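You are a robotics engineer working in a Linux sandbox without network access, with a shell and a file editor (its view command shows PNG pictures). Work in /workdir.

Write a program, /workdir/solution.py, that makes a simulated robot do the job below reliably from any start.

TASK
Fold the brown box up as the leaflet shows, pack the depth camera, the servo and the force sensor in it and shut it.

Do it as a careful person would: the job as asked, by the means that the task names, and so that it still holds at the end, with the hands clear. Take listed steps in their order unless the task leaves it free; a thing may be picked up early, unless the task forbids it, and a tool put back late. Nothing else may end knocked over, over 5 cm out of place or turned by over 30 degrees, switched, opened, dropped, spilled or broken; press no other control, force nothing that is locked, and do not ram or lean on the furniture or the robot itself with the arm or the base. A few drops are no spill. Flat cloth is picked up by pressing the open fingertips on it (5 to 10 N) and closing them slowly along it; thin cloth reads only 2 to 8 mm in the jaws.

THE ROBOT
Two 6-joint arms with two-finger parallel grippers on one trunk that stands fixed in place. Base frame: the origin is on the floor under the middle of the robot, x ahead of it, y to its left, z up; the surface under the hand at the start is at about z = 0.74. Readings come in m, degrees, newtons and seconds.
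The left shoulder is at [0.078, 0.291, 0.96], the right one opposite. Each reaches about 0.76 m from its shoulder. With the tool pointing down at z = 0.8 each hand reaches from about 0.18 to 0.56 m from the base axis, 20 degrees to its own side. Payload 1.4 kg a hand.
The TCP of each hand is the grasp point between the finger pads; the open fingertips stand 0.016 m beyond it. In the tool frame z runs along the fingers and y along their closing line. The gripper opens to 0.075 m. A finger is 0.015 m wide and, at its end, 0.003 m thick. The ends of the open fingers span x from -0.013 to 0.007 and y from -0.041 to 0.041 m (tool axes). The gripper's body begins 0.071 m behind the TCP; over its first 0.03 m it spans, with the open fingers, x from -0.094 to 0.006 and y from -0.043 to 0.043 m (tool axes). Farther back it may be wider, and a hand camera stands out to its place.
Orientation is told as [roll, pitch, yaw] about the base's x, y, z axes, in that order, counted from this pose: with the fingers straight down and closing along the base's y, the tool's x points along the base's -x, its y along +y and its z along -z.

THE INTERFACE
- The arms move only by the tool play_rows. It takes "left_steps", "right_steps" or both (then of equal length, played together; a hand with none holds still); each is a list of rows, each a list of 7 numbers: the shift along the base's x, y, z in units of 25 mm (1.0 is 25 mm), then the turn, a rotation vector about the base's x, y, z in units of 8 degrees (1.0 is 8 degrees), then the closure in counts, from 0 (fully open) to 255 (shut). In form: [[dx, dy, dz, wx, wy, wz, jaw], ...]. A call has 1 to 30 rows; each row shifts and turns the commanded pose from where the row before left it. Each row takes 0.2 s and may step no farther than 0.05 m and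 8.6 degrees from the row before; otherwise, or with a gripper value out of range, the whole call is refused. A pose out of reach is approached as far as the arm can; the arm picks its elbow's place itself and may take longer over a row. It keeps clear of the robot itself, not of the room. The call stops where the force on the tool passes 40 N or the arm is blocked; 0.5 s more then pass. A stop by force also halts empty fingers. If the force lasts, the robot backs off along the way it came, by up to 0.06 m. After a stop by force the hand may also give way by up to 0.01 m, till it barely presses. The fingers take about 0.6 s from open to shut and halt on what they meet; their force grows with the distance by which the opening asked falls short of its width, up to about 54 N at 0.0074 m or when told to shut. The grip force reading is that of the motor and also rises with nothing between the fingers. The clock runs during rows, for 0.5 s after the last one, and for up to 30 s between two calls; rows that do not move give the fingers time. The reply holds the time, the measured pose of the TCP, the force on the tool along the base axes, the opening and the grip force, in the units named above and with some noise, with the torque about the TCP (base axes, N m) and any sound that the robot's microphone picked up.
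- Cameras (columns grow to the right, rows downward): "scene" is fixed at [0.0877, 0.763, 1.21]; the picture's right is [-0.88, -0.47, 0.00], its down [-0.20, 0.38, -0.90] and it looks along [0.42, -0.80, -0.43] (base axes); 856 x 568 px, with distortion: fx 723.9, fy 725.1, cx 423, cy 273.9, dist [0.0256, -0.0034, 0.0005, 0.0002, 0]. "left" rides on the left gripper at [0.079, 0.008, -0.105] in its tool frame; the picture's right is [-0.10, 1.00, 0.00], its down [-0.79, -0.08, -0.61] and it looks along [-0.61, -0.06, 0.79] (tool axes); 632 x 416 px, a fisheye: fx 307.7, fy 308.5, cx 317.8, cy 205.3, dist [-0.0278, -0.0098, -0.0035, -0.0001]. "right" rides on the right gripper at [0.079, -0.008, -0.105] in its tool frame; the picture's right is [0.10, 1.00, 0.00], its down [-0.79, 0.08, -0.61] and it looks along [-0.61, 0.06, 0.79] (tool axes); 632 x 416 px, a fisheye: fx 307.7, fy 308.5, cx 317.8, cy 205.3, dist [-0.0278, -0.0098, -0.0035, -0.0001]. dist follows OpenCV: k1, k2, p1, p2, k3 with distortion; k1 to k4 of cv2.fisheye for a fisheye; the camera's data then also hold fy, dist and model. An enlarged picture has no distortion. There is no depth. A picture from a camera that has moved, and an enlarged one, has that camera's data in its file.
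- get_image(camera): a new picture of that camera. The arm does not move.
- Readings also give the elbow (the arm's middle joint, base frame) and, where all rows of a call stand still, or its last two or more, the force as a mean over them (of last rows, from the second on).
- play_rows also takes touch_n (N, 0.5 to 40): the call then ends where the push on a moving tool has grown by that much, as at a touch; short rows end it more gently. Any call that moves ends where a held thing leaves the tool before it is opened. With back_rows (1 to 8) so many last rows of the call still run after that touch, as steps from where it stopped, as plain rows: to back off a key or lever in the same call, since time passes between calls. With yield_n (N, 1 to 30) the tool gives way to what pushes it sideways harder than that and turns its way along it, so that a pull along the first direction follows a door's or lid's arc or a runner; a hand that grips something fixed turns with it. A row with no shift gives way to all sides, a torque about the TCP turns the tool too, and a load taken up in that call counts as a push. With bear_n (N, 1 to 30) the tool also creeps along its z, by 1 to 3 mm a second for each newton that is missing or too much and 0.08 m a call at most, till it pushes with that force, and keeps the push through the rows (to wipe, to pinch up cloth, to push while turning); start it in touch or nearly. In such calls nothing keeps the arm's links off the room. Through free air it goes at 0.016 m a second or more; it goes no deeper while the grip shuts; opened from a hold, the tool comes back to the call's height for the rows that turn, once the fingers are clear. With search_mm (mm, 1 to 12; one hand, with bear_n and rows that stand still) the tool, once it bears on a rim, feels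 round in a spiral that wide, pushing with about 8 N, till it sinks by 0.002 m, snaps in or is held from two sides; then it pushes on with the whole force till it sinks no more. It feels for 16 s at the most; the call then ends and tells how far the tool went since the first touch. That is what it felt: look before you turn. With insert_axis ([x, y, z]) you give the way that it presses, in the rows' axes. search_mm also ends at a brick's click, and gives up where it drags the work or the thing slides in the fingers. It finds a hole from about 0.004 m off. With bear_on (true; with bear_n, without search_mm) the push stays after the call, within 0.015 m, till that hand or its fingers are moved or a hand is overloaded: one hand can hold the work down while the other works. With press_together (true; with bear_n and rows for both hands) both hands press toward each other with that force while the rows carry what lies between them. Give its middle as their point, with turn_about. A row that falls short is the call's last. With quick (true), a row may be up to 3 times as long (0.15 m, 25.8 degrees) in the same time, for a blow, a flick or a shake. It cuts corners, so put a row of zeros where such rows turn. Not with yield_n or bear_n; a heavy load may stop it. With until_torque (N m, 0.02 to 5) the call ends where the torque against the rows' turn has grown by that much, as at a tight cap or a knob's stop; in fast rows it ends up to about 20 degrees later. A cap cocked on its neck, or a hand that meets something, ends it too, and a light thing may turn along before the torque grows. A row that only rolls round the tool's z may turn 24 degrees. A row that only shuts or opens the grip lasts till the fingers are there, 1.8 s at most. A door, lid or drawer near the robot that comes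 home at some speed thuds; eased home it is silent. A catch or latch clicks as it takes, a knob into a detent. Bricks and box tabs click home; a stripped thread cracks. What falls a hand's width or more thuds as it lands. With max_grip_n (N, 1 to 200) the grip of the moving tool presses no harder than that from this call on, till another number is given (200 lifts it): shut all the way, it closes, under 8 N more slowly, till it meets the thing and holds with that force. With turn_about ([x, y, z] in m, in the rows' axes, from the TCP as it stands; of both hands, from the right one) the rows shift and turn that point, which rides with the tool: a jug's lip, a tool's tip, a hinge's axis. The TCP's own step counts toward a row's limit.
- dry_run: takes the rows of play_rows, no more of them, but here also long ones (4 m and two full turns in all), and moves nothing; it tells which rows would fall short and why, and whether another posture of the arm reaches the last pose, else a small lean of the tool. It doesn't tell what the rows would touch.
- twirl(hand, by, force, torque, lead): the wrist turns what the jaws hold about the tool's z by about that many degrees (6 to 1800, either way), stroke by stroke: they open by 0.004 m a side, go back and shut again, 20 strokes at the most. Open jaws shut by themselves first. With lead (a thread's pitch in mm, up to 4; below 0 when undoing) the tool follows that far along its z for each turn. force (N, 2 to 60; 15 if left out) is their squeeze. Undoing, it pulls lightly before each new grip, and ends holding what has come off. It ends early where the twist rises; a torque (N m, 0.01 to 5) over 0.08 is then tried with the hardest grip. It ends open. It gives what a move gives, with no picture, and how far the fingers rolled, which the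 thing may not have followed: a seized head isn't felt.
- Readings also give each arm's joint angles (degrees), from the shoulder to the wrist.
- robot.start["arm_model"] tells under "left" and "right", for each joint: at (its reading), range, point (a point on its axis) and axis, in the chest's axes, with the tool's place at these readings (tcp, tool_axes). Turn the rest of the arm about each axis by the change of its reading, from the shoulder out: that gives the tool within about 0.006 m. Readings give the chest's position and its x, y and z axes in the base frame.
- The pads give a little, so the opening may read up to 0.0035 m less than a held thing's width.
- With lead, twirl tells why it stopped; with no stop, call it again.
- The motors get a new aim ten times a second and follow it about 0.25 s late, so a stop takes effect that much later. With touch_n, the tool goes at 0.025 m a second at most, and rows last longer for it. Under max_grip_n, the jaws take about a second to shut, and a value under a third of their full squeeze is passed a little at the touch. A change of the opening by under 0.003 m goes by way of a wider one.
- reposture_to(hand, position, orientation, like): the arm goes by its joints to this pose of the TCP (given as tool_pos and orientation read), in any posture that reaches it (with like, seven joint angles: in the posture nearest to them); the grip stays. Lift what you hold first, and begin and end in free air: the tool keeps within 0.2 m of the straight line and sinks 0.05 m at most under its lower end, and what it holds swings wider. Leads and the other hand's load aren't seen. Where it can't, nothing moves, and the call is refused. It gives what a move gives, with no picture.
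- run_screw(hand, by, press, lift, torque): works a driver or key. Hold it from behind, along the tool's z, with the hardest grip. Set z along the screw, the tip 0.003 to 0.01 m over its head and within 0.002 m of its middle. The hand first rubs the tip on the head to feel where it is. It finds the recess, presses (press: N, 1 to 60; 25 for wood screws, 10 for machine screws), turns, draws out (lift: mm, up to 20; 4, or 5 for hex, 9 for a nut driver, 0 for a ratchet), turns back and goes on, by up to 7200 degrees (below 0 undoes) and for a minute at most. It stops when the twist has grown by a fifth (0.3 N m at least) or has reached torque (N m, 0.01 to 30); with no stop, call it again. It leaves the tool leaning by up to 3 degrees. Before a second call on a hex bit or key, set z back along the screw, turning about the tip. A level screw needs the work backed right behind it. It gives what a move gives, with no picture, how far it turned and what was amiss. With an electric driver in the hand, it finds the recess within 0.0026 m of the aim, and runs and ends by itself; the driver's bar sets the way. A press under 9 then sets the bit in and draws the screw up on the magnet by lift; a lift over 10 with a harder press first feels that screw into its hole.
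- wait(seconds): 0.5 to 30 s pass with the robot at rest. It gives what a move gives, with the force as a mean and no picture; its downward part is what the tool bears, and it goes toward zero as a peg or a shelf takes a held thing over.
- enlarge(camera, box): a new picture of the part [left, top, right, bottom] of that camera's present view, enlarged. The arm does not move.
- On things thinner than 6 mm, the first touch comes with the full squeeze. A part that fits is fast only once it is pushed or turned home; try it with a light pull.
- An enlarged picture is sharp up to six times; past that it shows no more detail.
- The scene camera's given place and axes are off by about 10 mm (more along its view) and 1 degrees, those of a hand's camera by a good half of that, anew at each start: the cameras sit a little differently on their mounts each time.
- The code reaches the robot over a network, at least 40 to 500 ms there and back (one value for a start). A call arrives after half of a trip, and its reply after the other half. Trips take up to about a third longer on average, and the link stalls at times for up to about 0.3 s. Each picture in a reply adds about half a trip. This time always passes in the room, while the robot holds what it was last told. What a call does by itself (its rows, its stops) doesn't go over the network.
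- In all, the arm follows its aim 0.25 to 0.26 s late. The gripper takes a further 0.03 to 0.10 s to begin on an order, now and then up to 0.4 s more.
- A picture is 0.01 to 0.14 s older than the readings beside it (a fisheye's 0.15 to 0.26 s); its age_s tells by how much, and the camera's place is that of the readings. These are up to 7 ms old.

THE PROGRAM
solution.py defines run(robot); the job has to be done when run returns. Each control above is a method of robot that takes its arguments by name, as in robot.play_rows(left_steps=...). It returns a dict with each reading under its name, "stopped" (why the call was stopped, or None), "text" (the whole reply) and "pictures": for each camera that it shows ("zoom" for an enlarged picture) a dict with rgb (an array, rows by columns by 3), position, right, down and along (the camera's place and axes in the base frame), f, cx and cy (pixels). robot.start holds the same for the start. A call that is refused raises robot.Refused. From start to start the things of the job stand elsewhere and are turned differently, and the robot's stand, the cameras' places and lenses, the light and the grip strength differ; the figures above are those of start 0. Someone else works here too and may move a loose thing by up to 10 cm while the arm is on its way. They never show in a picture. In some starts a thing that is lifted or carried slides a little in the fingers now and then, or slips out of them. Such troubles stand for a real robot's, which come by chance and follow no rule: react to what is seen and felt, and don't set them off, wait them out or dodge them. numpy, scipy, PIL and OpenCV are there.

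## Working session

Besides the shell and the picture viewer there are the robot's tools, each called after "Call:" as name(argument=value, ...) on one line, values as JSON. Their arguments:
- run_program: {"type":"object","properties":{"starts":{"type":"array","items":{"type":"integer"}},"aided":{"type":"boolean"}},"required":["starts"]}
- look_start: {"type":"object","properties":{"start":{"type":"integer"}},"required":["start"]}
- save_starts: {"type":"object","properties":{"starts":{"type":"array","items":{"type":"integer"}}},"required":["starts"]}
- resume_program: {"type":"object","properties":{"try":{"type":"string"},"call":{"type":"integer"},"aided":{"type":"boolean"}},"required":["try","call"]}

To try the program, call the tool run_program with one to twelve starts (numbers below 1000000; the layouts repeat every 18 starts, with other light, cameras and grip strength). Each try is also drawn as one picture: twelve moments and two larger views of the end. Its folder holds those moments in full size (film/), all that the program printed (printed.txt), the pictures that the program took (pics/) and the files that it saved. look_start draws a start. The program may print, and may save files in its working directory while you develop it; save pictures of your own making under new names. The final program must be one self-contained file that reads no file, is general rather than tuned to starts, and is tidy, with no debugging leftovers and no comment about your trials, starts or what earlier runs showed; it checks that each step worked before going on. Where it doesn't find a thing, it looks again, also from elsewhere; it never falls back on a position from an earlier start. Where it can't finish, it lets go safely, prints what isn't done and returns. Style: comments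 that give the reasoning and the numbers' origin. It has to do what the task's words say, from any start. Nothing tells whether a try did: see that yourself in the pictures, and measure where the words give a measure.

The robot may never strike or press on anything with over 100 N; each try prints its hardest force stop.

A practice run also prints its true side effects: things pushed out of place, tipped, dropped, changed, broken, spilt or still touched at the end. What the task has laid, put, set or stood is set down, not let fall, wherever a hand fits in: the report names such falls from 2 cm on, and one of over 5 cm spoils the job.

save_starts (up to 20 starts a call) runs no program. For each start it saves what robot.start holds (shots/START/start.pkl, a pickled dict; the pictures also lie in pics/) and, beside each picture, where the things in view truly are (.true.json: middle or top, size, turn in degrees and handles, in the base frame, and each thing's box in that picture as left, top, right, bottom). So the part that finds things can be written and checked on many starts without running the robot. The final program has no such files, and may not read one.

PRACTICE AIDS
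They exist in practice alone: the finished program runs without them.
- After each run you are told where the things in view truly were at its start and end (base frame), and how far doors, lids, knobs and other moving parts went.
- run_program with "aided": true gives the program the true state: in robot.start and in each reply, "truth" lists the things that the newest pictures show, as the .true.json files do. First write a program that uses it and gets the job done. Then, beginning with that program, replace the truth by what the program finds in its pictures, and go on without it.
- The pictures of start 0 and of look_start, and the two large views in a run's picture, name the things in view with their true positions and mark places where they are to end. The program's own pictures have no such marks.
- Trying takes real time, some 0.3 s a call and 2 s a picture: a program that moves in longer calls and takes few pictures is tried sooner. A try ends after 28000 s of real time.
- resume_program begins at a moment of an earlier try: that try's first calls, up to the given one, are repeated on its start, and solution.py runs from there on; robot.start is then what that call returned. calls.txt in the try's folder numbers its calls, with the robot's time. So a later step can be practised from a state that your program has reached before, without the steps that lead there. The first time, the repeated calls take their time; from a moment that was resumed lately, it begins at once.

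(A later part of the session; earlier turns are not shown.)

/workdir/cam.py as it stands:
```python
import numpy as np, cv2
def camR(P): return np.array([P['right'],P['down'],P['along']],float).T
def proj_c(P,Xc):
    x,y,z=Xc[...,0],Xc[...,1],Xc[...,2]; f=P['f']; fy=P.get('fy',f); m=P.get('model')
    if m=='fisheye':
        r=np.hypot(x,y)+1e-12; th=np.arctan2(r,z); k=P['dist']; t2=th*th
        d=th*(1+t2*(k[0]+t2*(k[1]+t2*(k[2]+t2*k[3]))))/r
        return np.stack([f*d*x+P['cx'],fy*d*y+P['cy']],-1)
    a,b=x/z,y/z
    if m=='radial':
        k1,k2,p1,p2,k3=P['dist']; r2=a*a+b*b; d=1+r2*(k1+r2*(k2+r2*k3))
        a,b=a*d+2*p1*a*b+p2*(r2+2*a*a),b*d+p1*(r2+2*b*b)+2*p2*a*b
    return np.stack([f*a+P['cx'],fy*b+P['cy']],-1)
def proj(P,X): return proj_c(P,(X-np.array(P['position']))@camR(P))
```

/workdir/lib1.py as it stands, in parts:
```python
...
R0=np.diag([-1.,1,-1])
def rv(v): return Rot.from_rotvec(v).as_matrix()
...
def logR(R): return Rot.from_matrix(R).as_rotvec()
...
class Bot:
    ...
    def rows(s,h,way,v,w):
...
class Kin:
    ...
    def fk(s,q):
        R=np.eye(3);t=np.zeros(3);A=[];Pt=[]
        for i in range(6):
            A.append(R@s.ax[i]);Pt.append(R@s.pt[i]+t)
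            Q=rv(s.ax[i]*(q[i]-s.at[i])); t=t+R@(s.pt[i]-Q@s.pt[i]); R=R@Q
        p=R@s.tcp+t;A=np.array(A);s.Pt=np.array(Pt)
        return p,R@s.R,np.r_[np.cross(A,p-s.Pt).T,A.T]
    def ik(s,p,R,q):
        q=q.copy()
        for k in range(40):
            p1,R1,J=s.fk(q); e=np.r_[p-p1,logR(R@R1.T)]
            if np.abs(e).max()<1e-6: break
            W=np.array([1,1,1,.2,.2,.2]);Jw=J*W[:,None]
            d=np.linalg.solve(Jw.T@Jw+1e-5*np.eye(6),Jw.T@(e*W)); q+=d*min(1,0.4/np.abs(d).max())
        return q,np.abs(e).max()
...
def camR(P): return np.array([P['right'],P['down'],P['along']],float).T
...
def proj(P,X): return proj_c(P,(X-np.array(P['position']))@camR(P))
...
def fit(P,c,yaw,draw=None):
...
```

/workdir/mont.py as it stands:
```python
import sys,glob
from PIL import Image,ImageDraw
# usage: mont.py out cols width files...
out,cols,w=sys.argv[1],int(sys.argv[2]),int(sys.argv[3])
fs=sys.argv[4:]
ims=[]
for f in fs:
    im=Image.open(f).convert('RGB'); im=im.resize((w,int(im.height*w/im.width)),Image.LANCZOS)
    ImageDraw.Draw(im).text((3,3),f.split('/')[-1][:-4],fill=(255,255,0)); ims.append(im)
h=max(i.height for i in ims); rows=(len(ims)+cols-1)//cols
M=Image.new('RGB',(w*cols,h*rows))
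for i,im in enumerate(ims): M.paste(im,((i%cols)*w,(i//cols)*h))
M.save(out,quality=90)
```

Call:
run_program(starts=[6,2,11], aided=true)

```text
start 6: the program ran to its end; ended at 194 s after 125 calls; force stops 0; side effects: none; picture: runs/015_start6/film.png
truly, at the start (base frame, m): brown box middle [0.382, -0.057, 0.741], turned -156.0 degrees; depth camera middle [0.273, -0.378, 0.75], turned -25.0 degrees; brown box inside top [0.382, -0.059, 0.743], turned -156.0 degrees; servo middle [0.338, 0.31, 0.75], turned -15.0 degrees; force sensor middle [0.208, 0.145, 0.749], turned -21.0 degrees; brown box right back ear middle [0.316, -0.188, 0.741], turned to 0.0 degrees (shut 90.0, open 0.0); brown box right lid wing middle [0.362, -0.265, 0.741], turned to 0.0 degrees (shut 90.0, open 0.0); brown box back wall middle [0.42, -0.141, 0.741], turned to -0.0 degrees (shut 90.0, open 0.0); brown box right side middle [0.278, -0.105, 0.741], turned to 0.0 degrees (shut 90.0, open 0.0); brown box lid middle [0.455, -0.22, 0.741], turned to -0.0 degrees (shut 90.0, open 0.0); brown box inner wall middle [0.323, 0.073, 0.741], turned to 0.0 degrees (shut 90.0, open 0.0); brown box lid flap middle [0.489, -0.295, 0.741], turned to 0.0 degrees (shut 90.0, open 0.0); brown box wall top middle [0.333, 0.05, 0.741], turned to -0.0 degrees (shut 90.0, open 0.0); brown box front wall middle [0.344, 0.026, 0.741], turned to -0.0 degrees (shut 90.0, open 0.0); brown box right front ear middle [0.239, -0.019, 0.741], turned to -0.0 degrees (shut 90.0, open 0.0); brown box left back ear middle [0.523, -0.094, 0.741], turned to 0.0 degrees (shut 90.0, open 0.0)
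truly, at the end (base frame, m): brown box middle [0.382, -0.057, 0.741], turned -156.0 degrees; depth camera middle [0.273, -0.378, 0.75], turned -25.0 degrees; brown box inside top [0.382, -0.059, 0.743], turned -156.0 degrees; servo middle [0.338, 0.31, 0.75], turned -15.0 degrees; force sensor middle [0.208, 0.145, 0.749], turned -21.0 degrees; brown box right lid wing middle [0.362, -0.265, 0.741], turned to 0.0 degrees (shut 90.0, open 0.0); brown box right back ear middle [0.316, -0.188, 0.741], turned to 0.0 degrees (shut 90.0, open 0.0); brown box lid flap middle [0.489, -0.295, 0.741], turned to 0.0 degrees (shut 90.0, open 0.0); brown box lid middle [0.455, -0.22, 0.741], turned to -0.0 degrees (shut 90.0, open 0.0); brown box back wall middle [0.42, -0.141, 0.741], turned to -0.0 degrees (shut 90.0, open 0.0); brown box right side middle [0.278, -0.105, 0.741], turned to 0.0 degrees (shut 90.0, open 0.0); brown box inner wall middle [0.323, 0.073, 0.741], turned to 0.0 degrees (shut 90.0, open 0.0); brown box left lid wing middle [0.551, -0.18, 0.741], turned to 0.0 degrees (shut 90.0, open 0.0); brown box wall top middle [0.333, 0.05, 0.741], turned to -0.0 degrees (shut 90.0, open 0.0)
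truly, parts that move: brown box right back ear turns from 90 (shut) to 0 (open) degrees: 0 at the start, 0 to 0 on the way, 0 at the end; brown box right lid wing turns from 90 (shut) to 0 (open) degrees: 0 at the start, 0 to 0 on the way, 0 at the end; brown box back wall turns from 90 (shut) to 0 (open) degrees: -0 at the start, -0 to -0 on the way, -0 at the end; brown box right side turns from 90 (shut) to 0 (open) degrees: 0 at the start, 0 to 0 on the way, 0 at the end; brown box lid turns from 90 (shut) to 0 (open) degrees: -0 at the start, -0 to -0 on the way, -0 at the end; brown box inner wall turns from 90 (shut) to 0 (open) degrees: 0 at the start, 0 to 0 on the way, 0 at the end; brown box lid flap turns from 90 (shut) to 0 (open) degrees: 0 at the start, 0 to 0 on the way, 0 at the end; brown box wall top turns from 90 (shut) to 0 (open) degrees: -0 at the start, -0 to -0 on the way, -0 at the end

start 2: the program ran to its end; ended at 175 s after 126 calls; force stops 0; side effects: none; picture: runs/015_start2/film.png
truly, at the start (base frame, m): brown box middle [0.456, 0.055, 0.741], turned -166.0 degrees; depth camera middle [0.454, -0.442, 0.75], turned 69.0 degrees; brown box inside top [0.456, 0.053, 0.743], turned -166.0 degrees; servo middle [0.433, 0.245, 0.75], turned -137.0 degrees; force sensor middle [0.553, 0.273, 0.749], turned -71.0 degrees; brown box right back ear middle [0.367, -0.061, 0.741], turned to 0.0 degrees (shut 90.0, open 0.0); brown box right lid wing middle [0.398, -0.145, 0.741], turned to 0.0 degrees (shut 90.0, open 0.0); brown box right side middle [0.345, 0.028, 0.741], turned to 0.0 degrees (shut 90.0, open 0.0); brown box back wall middle [0.478, -0.034, 0.741], turned to -0.0 degrees (shut 90.0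, open 0.0); brown box lid middle [0.498, -0.118, 0.741], turned to -0.0 degrees (shut 90.0, open 0.0); brown box right front ear middle [0.323, 0.119, 0.741], turned to -0.0 degrees (shut 90.0, open 0.0); brown box lid flap middle [0.518, -0.198, 0.741], turned to 0.0 degrees (shut 90.0, open 0.0); brown box front wall middle [0.434, 0.144, 0.741], turned to -0.0 degrees (shut 90.0, open 0.0); brown box left lid wing middle [0.6, -0.096, 0.741], turned to 0.0 degrees (shut 90.0, open 0.0); brown box left back ear middle [0.588, -0.006, 0.741], turned to 0.0 degrees (shut 90.0, open 0.0); brown box wall top middle [0.428, 0.169, 0.741], turned to -0.0 degrees (shut 90.0, open 0.0)
truly, at the end (base frame, m): brown box middle [0.456, 0.055, 0.741], turned -166.0 degrees; depth camera middle [0.454, -0.442, 0.75], turned 69.0 degrees; brown box inside top [0.456, 0.053, 0.743], turned -166.0 degrees; servo middle [0.433, 0.245, 0.75], turned -137.0 degrees; force sensor middle [0.553, 0.273, 0.749], turned -71.0 degrees; brown box inner wall middle [0.422, 0.194, 0.741], turned to 0.0 degrees (shut 90.0, open 0.0); brown box wall top middle [0.428, 0.169, 0.741], turned to -0.0 degrees (shut 90.0, open 0.0); brown box right lid wing middle [0.398, -0.145, 0.741], turned to 0.0 degrees (shut 90.0, open 0.0); brown box right front ear middle [0.323, 0.119, 0.741], turned to -0.0 degrees (shut 90.0, open 0.0); brown box front wall middle [0.434, 0.144, 0.741], turned to -0.0 degrees (shut 90.0, open 0.0); brown box lid flap middle [0.518, -0.198, 0.741], turned to 0.0 degrees (shut 90.0, open 0.0); brown box left front ear middle [0.544, 0.174, 0.741], turned to -0.0 degrees (shut 90.0, open 0.0); brown box right back ear middle [0.367, -0.061, 0.741], turned to 0.0 degrees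 (shut 90.0, open 0.0); brown box lid middle [0.498, -0.118, 0.741], turned to -0.0 degrees (shut 90.0, open 0.0)
truly, parts that move: brown box right back ear turns from 90 (shut) to 0 (open) degrees: 0 at the start, 0 to 0 on the way, 0 at the end; brown box right lid wing turns from 90 (shut) to 0 (open) degrees: 0 at the start, 0 to 0 on the way, 0 at the end; brown box right side turns from 90 (shut) to 0 (open) degrees: 0 at the start, 0 to 0 on the way, 0 at the end; brown box back wall turns from 90 (shut) to 0 (open) degrees: -0 at the start, -0 to -0 on the way, -0 at the end; brown box lid turns from 90 (shut) to 0 (open) degrees: -0 at the start, -0 to -0 on the way, -0 at the end; brown box right front ear turns from 90 (shut) to 0 (open) degrees: -0 at the start, -0 to -0 on the way, -0 at the end; brown box lid flap turns from 90 (shut) to 0 (open) degrees: 0 at the start, 0 to 0 on the way, 0 at the end; brown box front wall turns from 90 (shut) to 0 (open) degrees: -0 at the start, -0 to -0 on the way, -0 at the end

start 11: the program ran to its end; ended at 173 s after 126 calls; force stops 0; side effects: none; picture: runs/015_start11/film.png
truly, at the start (base frame, m): brown box middle [0.453, -0.004, 0.741], turned -24.0 degrees; depth camera middle [0.295, -0.354, 0.75], turned -50.0 degrees; brown box inside top [0.453, -0.002, 0.743], turned -24.0 degrees; servo middle [0.266, 0.202, 0.75], turned 32.0 degrees; force sensor middle [0.45, 0.329, 0.749], turned -95.0 degrees; brown box left back ear middle [0.385, 0.126, 0.741], turned to 0.0 degrees (shut 90.0, open 0.0); brown box left side middle [0.348, 0.042, 0.741], turned to 0.0 degrees (shut 90.0, open 0.0); brown box left front ear middle [0.31, -0.044, 0.741], turned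 to -0.0 degrees (shut 90.0, open 0.0); brown box inner wall middle [0.395, -0.135, 0.741], turned to 0.0 degrees (shut 90.0, open 0.0); brown box left lid wing middle [0.43, 0.204, 0.741], turned to 0.0 degrees (shut 90.0, open 0.0); brown box wall top middle [0.406, -0.111, 0.741], turned to -0.0 degrees (shut 90.0, open 0.0); brown box front wall middle [0.416, -0.088, 0.741], turned to -0.0 degrees (shut 90.0, open 0.0); brown box back wall middle [0.489, 0.081, 0.741], turned to -0.0 degrees (shut 90.0, open 0.0); brown box lid middle [0.524, 0.16, 0.741], turned to -0.0 degrees (shut 90.0, open 0.0); brown box right front ear middle [0.52, -0.136, 0.741], turned to -0.0 degrees (shut 90.0, open 0.0); brown box lid flap middle [0.557, 0.235, 0.741], turned to 0.0 degrees (shut 90.0, open 0.0)
truly, at the end (base frame, m): brown box middle [0.453, -0.004, 0.741], turned -24.0 degrees; depth camera middle [0.295, -0.354, 0.75], turned -50.0 degrees; brown box inside top [0.453, -0.002, 0.743], turned -24.0 degrees; servo middle [0.266, 0.202, 0.75], turned 32.0 degrees; force sensor middle [0.45, 0.329, 0.749], turned -95.0 degrees; brown box left lid wing middle [0.43, 0.204, 0.741], turned to 0.0 degrees (shut 90.0, open 0.0); brown box inner wall middle [0.395, -0.135, 0.741], turned to 0.0 degrees (shut 90.0, open 0.0); brown box left back ear middle [0.385, 0.126, 0.741], turned to 0.0 degrees (shut 90.0, open 0.0); brown box lid flap middle [0.557, 0.235, 0.741], turned to 0.0 degrees (shut 90.0, open 0.0); brown box wall top middle [0.406, -0.111, 0.741], turned to -0.0 degrees (shut 90.0, open 0.0); brown box lid middle [0.524, 0.16, 0.741], turned to -0.0 degrees (shut 90.0, open 0.0); brown box front wall middle [0.416, -0.088, 0.741], turned to -0.0 degrees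 (shut 90.0, open 0.0)
truly, parts that move: brown box left back ear turns from 90 (shut) to 0 (open) degrees: 0 at the start, 0 to 0 on the way, 0 at the end; brown box left side turns from 90 (shut) to 0 (open) degrees: 0 at the start, 0 to 0 on the way, 0 at the end; brown box left front ear turns from 90 (shut) to 0 (open) degrees: -0 at the start, -0 to -0 on the way, -0 at the end; brown box inner wall turns from 90 (shut) to 0 (open) degrees: 0 at the start, 0 to 0 on the way, 0 at the end; brown box left lid wing turns from 90 (shut) to 0 (open) degrees: 0 at the start, 0 to 0 on the way, 0 at the end; brown box wall top turns from 90 (shut) to 0 (open) degrees: -0 at the start, -0 to -0 on the way, -0 at the end; brown box front wall turns from 90 (shut) to 0 (open) degrees: -0 at the start, -0 to -0 on the way, -0 at the end; brown box back wall turns from 90 (shut) to 0 (open) degrees: -0 at the start, -0 to -0 on the way, -0 at the end
```

```bash
cd /workdir; ls -la --time-style=full-iso runs/01[5-7]*/{log.txt,solution.py}; cat runs/015*/log.txt | cut -c1-200 | head -50; tail -1 runs/015*/calls.txt
```

```text
-rw-r--r-- 1 agent agent  4659 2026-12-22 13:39:10.822079476 +0000 runs/015_start11/log.txt
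-rw-r--r-- 1 agent agent 11215 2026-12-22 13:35:12.411350504 +0000 runs/015_start11/solution.py
-rw-r--r-- 1 agent agent  4648 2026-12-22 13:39:14.978079289 +0000 runs/015_start2/log.txt
-rw-r--r-- 1 agent agent 11215 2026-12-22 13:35:14.618993056 +0000 runs/015_start2/solution.py
-rw-r--r-- 1 agent agent  4658 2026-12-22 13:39:21.158079012 +0000 runs/015_start6/log.txt
-rw-r--r-- 1 agent agent 11215 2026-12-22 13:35:12.068224423 +0000 runs/015_start6/solution.py
left [1.3, -1.2, -0.4] [0.0, 0.0, 0.0] [-0.3499, 0.6892, 1.5232] [0.0787, -0.0473, -0.2793, 0.4298, 0.5151, 0.665]
left [2.7, -0.8, -0.5] [0.0, 0.0, 0.0] [-0.843, 0.8263, -1.4786] [0.1147, 0.39, -0.2238, 0.2099, 0.5697, 0.6432]
left [2.0, -0.1, 1.9] [0.0, 0.0, 0.0] [-3.2047, -1.542, -3.9039] [-0.0812, 0.1811, -0.0006, 1.0109, -0.7507, -0.1033]
left [0.8, -0.5, 1.1] [0.0, 0.0, 0.0] [-1.8475, 0.2012, 0.8359] [0.043, -0.3393, 0.1241, 0.485, -0.1099, -0.3632]
left [0.3, 1.7, 0.9] [0.0, 0.0, 0.0] [-0.8787, -2.5136, -0.0569] [0.0703, -0.2947, 0.227, -0.5868, -0.7033, 0.4201]
left [0.3, -1.0, -0.2] [0.0, 0.0, 0.0] [2.0987, -0.6351, 1.959] [0.02, -0.078, -0.0981, -0.415, 0.4388, 0.524]
left [-2.4, 1.8, -0.1] [0.0, 0.0, 0.0] [0.8848, -0.2737, 1.2889] [0.0357, -0.0135, -0.2068, 0.0193, 0.4073, 0.9394]
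left [-0.1, -1.1, 0.2] [0.0, 0.0, 0.0] [-1.7248, 2.4189, 0.9671] [0.1331, -0.5728, 0.6007, 0.0152, 0.7683, 0.0974]
left [0.5, 0.3, 0.1] [0.0, 0.0, 0.0] [-1.3462, -0.9653, -1.9111] [-0.0625, 0.413, -0.1929, 0.26, -0.5268, 0.3634]
left [2.6, -2.6, 2.3] [0.0, 0.0, 0.0] [-2.3128, -0.7878, -2.2187] [0.1138, 0.0779, -0.0217, 0.3801, -0.7111, 0.5051]
left [-1.9, -2.5, 1.0] [0.0, 0.0, 0.0] [0.4232, 1.7487, -1.8007] [-0.0913, 0.1767, 0.0866, -0.1445, 0.4374, 0.1771]
left [-0.9, 0.5, -0.3] [0.0, 0.0, 0.0] [0.9479, -2.2311, -0.4966] [0.2153, 0.1892, -0.0082, -0.2665, -0.344, -0.1168]
left [-1.1, 0.3, -0.4] [0.0, 0.0, 0.0] [0.8263, -1.7048, 1.9159] [0.0916, -0.4505, 0.3281, -0.5584, -0.3599, -0.4683]
left [-1.0, 1.7, 0.6] [0.0, 0.0, 0.0] [0.5052, -1.9037, 1.052] [-0.1169, 0.1038, -0.3997, 0.017, -0.5965, 0.5149]
left [0.6, 1.1, 0.0] [0.0, 0.0, 0.0] [-0.791, -1.4237, 0.5809] [-0.0077, -0.3422, 0.3611, -0.1985, -0.6855, -0.6381]
left [-0.7, -1.0, 0.5] [0.0, 0.0, 0.0] [0.8164, 1.5561, -1.4013] [0.0839, 0.2826, -0.0403, 0.185, 0.5906, -0.5334]
left [-0.5, -0.9, -0.2] [0.0, 0.0, 0.0] [1.184, 0.4396, -1.8997] [0.0705, 0.2647, -0.1447, -0.2352, 0.4789, -0.4793]
left [1.1, -0.6, -0.3] [0.0, 0.0, 0.0] [-2.7395, 1.8021, -2.1426] [-0.0077, 0.2009, 0.0883, 0.5078, -0.4597, -0.2226]
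left [0.4, -0.1, 0.0] [0.0, 0.0, 0.0] [-1.572, -1.2107, -1.094] [0.1341, 0.2198, -0.0475, -0.0282, -0.5039, -0.3557]
left [0.4, 0.4, 0.6] [0.0, 0.0, 0.0] [-1.5272, -0.4287, -0.0842] [-0.0069, -0.2673, -0.0781, 0.1072, -0.8285, 0.4545]
right [0.9, 1.0, -0.3] [0.0, 0.0, 0.0] [-1.4352, -1.242, 0.8383] [0.0339, -0.2595, 0.2442, 0.2422, 0.0278, -0.3078]
right [1.7, -1.3, 1.4] [0.0, 0.0, 0.0] [-2.7025, -0.8508, 0.8089] [-0.0658, -0.2101, 0.1311, 0.6047, -0.3574, -0.2734]
right [0.9, 2.1, -0.6] [0.0, 0.0, 0.0] [-0.9214, -1.4424, -1.181] [-0.0353, 0.2387, 0.0278, 0.2154, -0.0458, -0.5012]
right [-1.5, 1.6, 0.7] [0.0, 0.0, 0.0] [1.9556, -1.2613, -0.4402] [-0.1217, -0.3694, 0.6154, -0.809, 0.4223, -0.3555]
right [0.8, -2.7, 0.9] [0.0, 0.0, 0.0] [-0.265, 2.0145, -0.0502] [-0.099, -0.3015, 0.3471, -0.6107, -0.5117, 0.4385]
right [0.4, -0.2, 0.2] [0.0, 0.0, 0.0] [0.9213, -0.9629, -2.5005] [-0.0771, 0.3427, -0.0091, -0.3181, 0.1368, 0.4735]
right [1.3, 0.5, -0.3] [0.0, 0.0, 0.0] [-1.1619, 0.1748, -0.4284] [-0.1424, 0.3368, -0.2131, 0.4972, -0.436, 0.2047]
right [-0.2, 1.3, 0.1] [0.0, 0.0, 0.0] [-1.7354, -1.8782, 0.7538] [0.251, -0.1768, 0.1066, 0.4836, 0.5948, -0.3793]
right [1.3, 0.7, 0.3] [0.0, 0.0, 0.0] [-2.0758, -1.1845, 0.2076] [-0.0379, -0.102, 0.0554, 0.2665, 0.5782, 0.7348]
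right [0.5, -2.1, -0.2] [0.0, 0.0, 0.0] [0.9531, -0.0443, -0.5653] [-0.4061, 0.2773, -0.1208, -0.1986, -0.5013, 0.0231]
right [1.0, 1.4, -1.5] [0.0, 0.0, 0.0] [-1.2217, -2.1143, -0.5382] [-0.1423, 0.1474, 0.0385, 0.3515, 0.437, 0.2872]
right [-0.3, -1.7, 0.0] [0.0, 0.0, 0.0] [0.8756, 1.4476, 0.1119] [-0.0989, -0.2504, 0.1961, -0.4871, -0.5539, -0.3765]
right [-2.5, -1.8, 1.2] [0.0, 0.0, 0.0] [0.1595, 1.429, -1.5081] [0.1041, 0.1434, 0.1714, -0.367, -0.3272, -0.4265]
right [0.9, 0.5, -0.3] [0.0, 0.0, 0.0] [-1.3013, 0.7292, 0.3556] [0.0108, 0.2528, -0.2158, 0.4321, -0.3785, -0.5942]
right [1.4, 1.1, 0.5] [0.0, 0.0, 0.0] [-1.2842, -2.0094, -0.8614] [-0.1074, -0.0503, -0.144, 0.5993, 0.7092, -0.7697]
right [2.5, -1.1, 0.8] [0.0, 0.0, 0.0] [-2.8442, -0.8067, -2.3615] [-0.2528, 0.1532, -0.0623, 0.741, -0.5796, -0.5891]
right [1.0, -0.5, 0.5] [0.0, 0.0, 0.0] [-1.6167, -1.0259, -1.83] [-0.0172, 0.1115, -0.1017, 0.722, -0.0783, 0.724]
right [-0.1, -1.8, 1.0] [0.0, 0.0, 0.0] [0.6448, 1.7179, 0.6171] [-0.1435, -0.2965, 0.3315, -0.7964, -0.58, 0.5588]
right [-0.3, 1.6, 1.3] [0.0, 0.0, 0.0] [-0.9272, -2.3388, -2.0174] [-0.0702, 0.12, 0.0396, 0.3237, 0.4245, 0.6238]
right [0.2, -0.5, 0.1] [0.0, 0.0, 0.0] [0.8989, 0.6154, 1.841] [-0.0517, -0.3636, 0.4446, -0.7299, -0.2661, -0.6513]
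left [1.7, -1.6, -0.1] [0.0, 0.0, 0.0] [-1.4094, 1.8892, 4.9232] [-0.0551, -0.3473, -0.6299, 1.1562, 0.6793, 0.5439]
left [1.9, -0.1, 0.4] [0.0, 0.0, 0.0] [-2.1269, 1.4189, 0.1671] [-0.1595, -0.0658, -0.0136, 0.6277, -0.2405, 0.1485]
left [1.4, 1.4, 0.9] [0.0, 0.0, 0.0] [-1.2348, 0.1834, -2.5187] [-0.1412, 0.3041, -0.0697, 0.4614, -0.5453, -0.469]
left [-1.6, 0.3, 0.3] [0.0, 0.0, 0.0] [0.5884, -0.3036, 1.6519] [0.1496, -0.5317, 0.5149, -0.5175, 0.4043, -0.32]
left [0.4, -1.5, 0.4] [0.0, 0.0, 0.0] [0.1498, 3.1952, -0.3841] [-0.1277, 0.4388, -0.7196, 1.1326, 0.3566, -0.5512]
left [-1.2, 0.4, -0.1] [0.0, 0.0, 0.0] [1.6255, -0.4425, 1.5009] [-0.15, -0.3836, 0.1852, -0.48, -0.2366, -0.694]
left [2.9, -0.2, 1.2] [0.0, 0.0, 0.0] [-1.2848, 1.5561, -4.0013] [-0.1313, 0.3489, 0.2547, 0.1488, -0.5626, 0.2112]
left [0.2, 0.6, 0.2] [0.0, 0.0, 0.0] [2.7774, -0.454, -1.921] [-0.1726, 0.2981, -0.0659, -0.4862, 0.4546, 0.2939]
left [2.7, -1.4, 1.5] [0.0, 0.0, 0.0] [-2.152, 0.2763, 0.0182] [0.0915, -0.6788, 0.6727, -0.0732, -0.7192, 0.3361]
left [-1.1, -0.8, 0.6] [0.0, 0.0, 0.0] [1.2492, 0.8021, -1.5426] [-0.1079, 0.2177, 0.0433, -0.2073, 0.1821, -0.6247]tail: option used in invalid context -- 1
```

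```bash
cd /workdir
cat > calfit.py <<'EOF'
import pickle,numpy as np,os,sys
from flatfit import *
from lib1 import Kin,rv,logR,I,rz
np.set_printoptions(precision=2,suppress=True,linewidth=200)
def load(run):
    f=f'runs/{run}/pnp.pkl'
    if os.path.exists(f): return pickle.load(open(f,'rb'))
    D=pickle.load(open(f'runs/{run}/rec.pkl','rb')); out=[]; K={n:Kin(D['model'][n]) for n in ('left','right')}; last={}
    for r in D['rec']:
        if r['kind']=='move': cmd=r['cmd']
        if r['kind']!='pic' or r['cam']=='scene': continue
        t=r['truth']['brown box']; P=r['pic']; x,n,e=fit(P,t['centre'],np.radians(t['yaw']))
        p,R,q=r['hands'][r['cam']][:3]; k=K[r['cam']]
        qq=k.ik(p,R,np.radians(q[I]))[0]; qc=k.ik(*cmd[r['cam']][:2],qq)[0]
        out.append(dict(h=r['cam'],p=p,R=R,q=qq,qr=np.radians(q[I]),qc=qc,cp=R.T@(P['position']-p),cR=R.T@camR(P),tp=P['position']+x[:3],tR=rv(x[3:])@camR(P),n=n,e=e))
    res=(out,D['model']); pickle.dump(res,open(f,'wb')); return res
if __name__=='__main__':
  for run in ('015_start6','015_start2','015_start11'):
    out,M=load(run)
    for h in ('left','right'):
        k=Kin(M[h]); O=[o for o in out if o['h']==h and o['e']<0.3 and o['n']>150]
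        def f(x,full=False):
            r=[]
            for o in O:
                p,R,J=k.fk(o['q']+x[:6]); c=p+R@(o['cp']+x[6:9]); C=R@rv(x[9:12])@o['cR']
                r.append(np.r_[(o['tp']-c-x[12:15])*1000,np.degrees(logR(o['tR']@C.T))*3])
            return np.array(r) if full else np.r_[np.ravel(r),x[:6]/0.05,x[6:9]/0.005,x[9:12]/0.015,x[12:15]/0.001]
        x=least_squares(f,np.zeros(15),loss='soft_l1').x; r=f(x,True)
        print(run,h,len(O),'dq',np.degrees(x[:6]),'mount',x[6:9]*1000,np.degrees(x[9:12]),x[12:]*1000,'rms',np.sqrt((r**2).mean(0))/[1,1,1,3,3,3], 'q-qr',np.degrees(np.std([o['q']-o['qr'] for o in O],0)))
EOF
time python3 calfit.py
```

```text
015_start6 left 20 dq [ 0.21  0.54 -0.23  2.13  0.79 -0.97] mount [-3.71 -3.65  8.69] [-0.1  -0.35  0.31] [9.68 0.49 0.28] rms [1.2  1.62 1.68 0.21 0.24 0.22] q-qr [0.03 0.05 0.05 0.05 0.03 0.05]
015_start6 right 20 dq [-0.06  0.1  -0.49 -2.15  0.74 -1.7 ] mount [ 6.98  2.23 -3.29] [-0.57 -0.29 -0.27] [-12.7    3.09   1.01] rms [1.35 1.52 1.73 0.36 0.44 0.25] q-qr [0.03 0.05 0.06 0.07 0.03 0.05]
015_start2 left 20 dq [-1.19 -0.06  0.45  0.11 -2.31  1.77] mount [-9.49 -2.03  4.02] [-0.03 -0.37 -0.05] [0.38 0.58 0.98] rms [1.38 1.27 1.44 0.25 0.35 0.18] q-qr [0.04 0.06 0.12 0.07 0.04 0.04]
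015_start2 right 20 dq [ 0.29  0.62 -0.41  1.31  0.7   0.03] mount [-4.36 -1.22  2.18] [0.67 0.3  0.1 ] [4.63 0.06 1.63] rms [1.18 1.28 2.07 0.32 0.26 0.22] q-qr [0.03 0.04 0.07 0.07 0.04 0.03]
015_start11 left 20 dq [ 1.02  0.44 -0.21  1.89  2.14 -1.71] mount [-4.41  3.96  7.15] [-0.41 -0.15 -0.07] [9.72 0.69 0.42] rms [2.82 1.36 1.21 0.29 0.35 0.29] q-qr [0.05 0.06 0.07 0.05 0.04 0.06]
015_start11 right 20 dq [-0.67 -0.22  0.18 -2.42 -0.69 -0.3 ] mount [-0.44  3.07 -1.23] [-0.38  0.32 -0.23] [-10.32   2.53   2.4 ] rms [0.74 1.   0.95 0.19 0.2  0.14] q-qr [0.04 0.05 0.05 0.04 0.04 0.06]
real	0m11.280s
user	0m11.002s
sys	0m0.344s
```

```bash
cd /workdir; cat > calfit2.py <<'EOF'
from calfit import *
G=np.array([0,0,-9.81])
def tau(k,q):
    p,R,J=k.fk(q); A=J[3:].T; Pt=k.Pt
    ms=[(1.2,(Pt[1]+Pt[2])/2,1),(1.0,(Pt[2]+Pt[3])/2,2),(0.45,Pt[4],3),(0.4,Pt[5],4),(0.7,p+R@[-0.035,0,-0.1],5)]
    return np.array([sum(A[i]@np.cross(c-Pt[i],G*m) for m,c,j in ms if j>=i) for i in range(6)])
data=[]
for run in ('015_start6','015_start2','015_start11'):
    out,M=load(run)
    for h in ('left','right'):
        k=Kin(M[h]); O=[o for o in out if o['h']==h]; rows=[]
        for o in O:
            t=tau(k,o['q']); p,R,J=k.fk(o['q']); c=p+R@o['cp']; A=J[3:].T
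            Jc=np.r_[np.cross(A,c-k.Pt).T*1000,A.T*57.3*3]
            y=np.r_[(o['tp']-c)*1000,np.degrees(logR(o['tR']@(R@o['cR']).T))*3]
            Z=np.zeros((3,3)); u=lambda v:v/np.linalg.norm(v)
            B=dict(dq=Jc*0.03,mount=np.block([[R*5,Z],[Z,R*0.6*3]]),box=np.c_[np.r_[np.eye(3)*0.4,Z],np.r_[np.cross([0,0,1],c-[.43,0,0])*5,0,0,0.9]],
              comp=Jc*t*np.array([0,.004,.004,.03,.03,.1]),sg=Jc*np.tanh(t/0.05)*0.01,dirn=Jc*np.tanh((o['qc']-o['q'])/0.002)*0.01,gain=Jc*(o['q']-k.at)*0.02,
              ecc=np.c_[Jc*np.sin(o['q']),Jc*np.cos(o['q'])]*0.01,ecc2=np.c_[Jc*np.sin(2*o['q']),Jc*np.cos(2*o['q'])]*0.005,
              link=np.r_[np.array([u(k.Pt[2]-k.Pt[1]),u(k.Pt[3]-k.Pt[2]),u(k.Pt[4]-k.Pt[3]),A[1],A[4]]).T*3,np.zeros((3,5))],
              base=np.block([[np.eye(3)*5,np.cross(np.eye(3),c-k.Pt[0]).T*10],[Z,np.eye(3)*1.72]]))
            rows.append((B,y))
        data.append((run,h,{n:np.vstack([r[0][n] for r in rows]) for n in B},np.concatenate([r[1] for r in rows])))
def ev(names,show=False,sig=0.5):
    L=0;rr=[]
    for run,h,B,y in data:
        A=np.hstack([B[n] for n in names]); C=A@A.T+np.eye(len(y))*sig**2; al=np.linalg.solve(C,y); L+=y@al+np.linalg.slogdet(C)[1]
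        x=A.T@al; rr.append((y-A@x).reshape(-1,6))
        if show:
            i=0;s=''
            for n in names: m=B[n].shape[1]; s+=f' {n} {x[i:i+m]}' if n in show else ''; i+=m
            print(h[0],s)
    return round(L),np.sqrt((np.vstack(rr)**2).mean(0))/[1,1,1,3,3,3]
cur=['dq','mount','box']; print(ev(cur))
for it in range(4):
    res={n:ev(cur+[n]) for n in data[0][2] if n not in cur}
    print({n:r[0] for n,r in res.items()}); n=min(res,key=lambda n:res[n][0]); cur.append(n); print(cur,res[n])
ev(cur,cur[3:])
EOF
python3 calfit2.py
```

```text
(4786, array([1.69, 1.39, 1.57, 0.28, 0.31, 0.22]))
{'comp': 4016, 'sg': 4700, 'dirn': 4416, 'gain': 3702, 'ecc': 3570, 'ecc2': 3536, 'link': 3558, 'base': 2766}
['dq', 'mount', 'box', 'base'] (2766, array([1.54, 1.22, 1.03, 0.22, 0.26, 0.22]))
{'comp': 2421, 'sg': 2668, 'dirn': 2654, 'gain': 2331, 'ecc': 2260, 'ecc2': 2280, 'link': 2083}
['dq', 'mount', 'box', 'base', 'link'] (2083, array([1.13, 1.01, 0.97, 0.21, 0.26, 0.22]))
{'comp': 2011, 'sg': 2041, 'dirn': 2080, 'gain': 2046, 'ecc': 1985, 'ecc2': 1968}
['dq', 'mount', 'box', 'base', 'link', 'ecc2'] (1968, array([1.03, 0.96, 0.87, 0.19, 0.25, 0.2 ]))
{'comp': 1956, 'sg': 1953, 'dirn': 2012, 'gain': 1991, 'ecc': 1966}
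['dq', 'mount', 'box', 'base', 'link', 'ecc2', 'sg'] (1953, array([1.01, 0.95, 0.85, 0.18, 0.24, 0.2 ]))
l  base [ 2.48 -0.15 -0.67  1.13 -0.5   0.08] link [-0.97 -0.54 -0.73 -0.74  0.5 ] ecc2 [ 1.59  0.95 -0.79 -0.11  0.57 -0.01  0.54 -1.26  0.43  0.24 -0.47  0.59] sg [ 0.   -0.02 -0.06  0.36 -0.15  0.51]
r  base [-2.06  0.13  0.3  -0.17 -2.42  0.04] link [-0.18  0.47 -2.35 -0.27 -0.11] ecc2 [ 0.06 -0.31  0.23  0.42  0.64 -0.74 -0.11  0.17 -0.1  -0.2  -0.78 -0.01] sg [ 0.    0.32 -0.09  0.23  0.1   0.89]
l  base [ 0.81 -0.29  0.34  0.52 -0.97  0.15] link [-0.61 -0.36 -0.4   0.84 -0.69] ecc2 [-0.29 -1.17  0.46 -0.89  0.48 -0.12  0.02 -0.64 -1.    0.17 -0.1   0.12] sg [ 0.    0.14  0.1   0.35  0.07 -0.16]
r  base [ 1.19  0.07  0.3  -0.07 -1.77  0.13] link [ 0.17  0.39 -1.73 -0.77 -0.16] ecc2 [-1.   -1.14  0.56 -1.46  1.02 -0.53 -0.61 -0.12 -1.14 -0.22 -0.12  0.28] sg [ 0.    0.34 -0.06  0.59  0.01  0.1 ]
l  base [ 1.93 -0.06 -0.06 -0.06 -0.85 -0.17] link [-1.34 -0.22 -2.33  0.52  1.62] ecc2 [ 0.03 -0.95 -0.12 -0.55  1.28 -0.61  0.96 -0.59 -0.31  0.04  0.2   0.37] sg [ 0.    0.26 -0.05  0.6   0.03 -0.31]
r  base [-1.5   0.4   0.15 -0.09 -1.26 -0.04] link [-0.15 -0.41 -0.69 -0.02 -0.05] ecc2 [-1.08 -0.15  0.09 -0.67  0.53 -0.27 -0.7  -0.18 -0.65  0.3  -0.08 -0.06] sg [ 0.    0.1  -0.01  0.19  0.05  0.08]
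```

```bash
cd /workdir; ls runs/015_start6/pics/*.png | wc -l; f=($(ls runs/015_start6/pics/*.png)); python3 mont.py v/a.jpg 2 900 ${f[6]} ${f[14]} ${f[26]} ${f[36]}
```

```text
44
```

View /workdir/v/a.jpg

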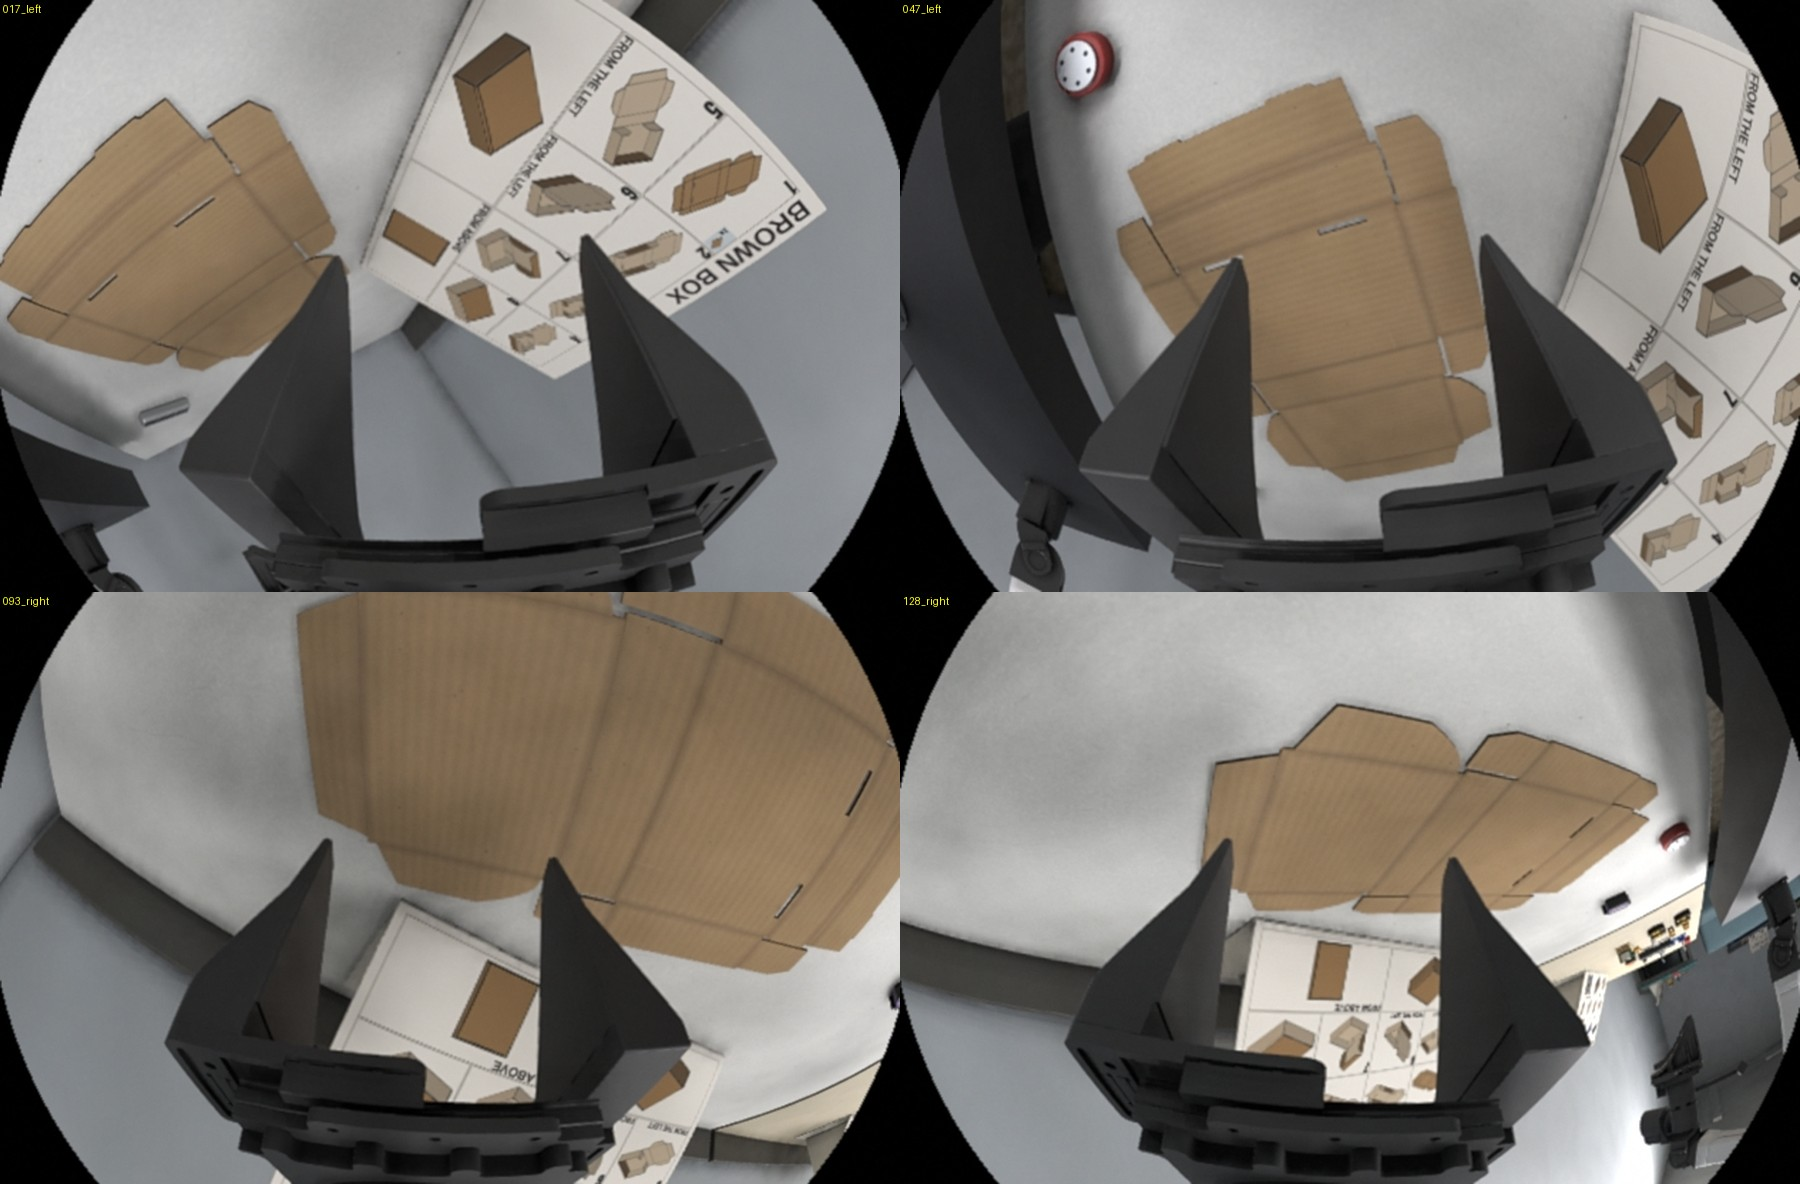

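```bash
cd /workdir; cat > t1.py <<'EOF'
import pickle,cv2,numpy as np
from lib1 import *
ims=[]
for s in (0,2,6,11):
    r=pickle.load(open(f'shots/{s}/start.pkl','rb')); row=[]
    for h in ('left','right'):
        P=r['pictures'][h]; R=Rot.from_euler('xyz',r[h+'_orientation'],degrees=True).as_matrix()@R0; p=np.array(r[h+'_tool_pos'])
        for sg in (-1,1):
            X=np.array([[x,sg*y,0.016] for x in (0.007,-0.013,0) for y in (0.0375,0.041)]); q=proj(P,p+X@R.T)
            c=q[4].round().astype(int); im=cv2.resize(P['rgb'][c[1]-25:c[1]+45,c[0]-35:c[0]+35],None,fx=5,fy=5,interpolation=cv2.INTER_CUBIC)
            im=(255*(im/255.)**0.6).astype(np.uint8)
            for a in q: cv2.circle(im,tuple(((a-c+[35,25]+.5)*5).astype(int).tolist()),2,(255,0,0),-1)
            row.append(im)
    ims.append(np.hstack(row))
cv2.imwrite('v/a.jpg',np.vstack(ims)[...,::-1])
EOF
python3 t1.py
```

```text
(no output)
```

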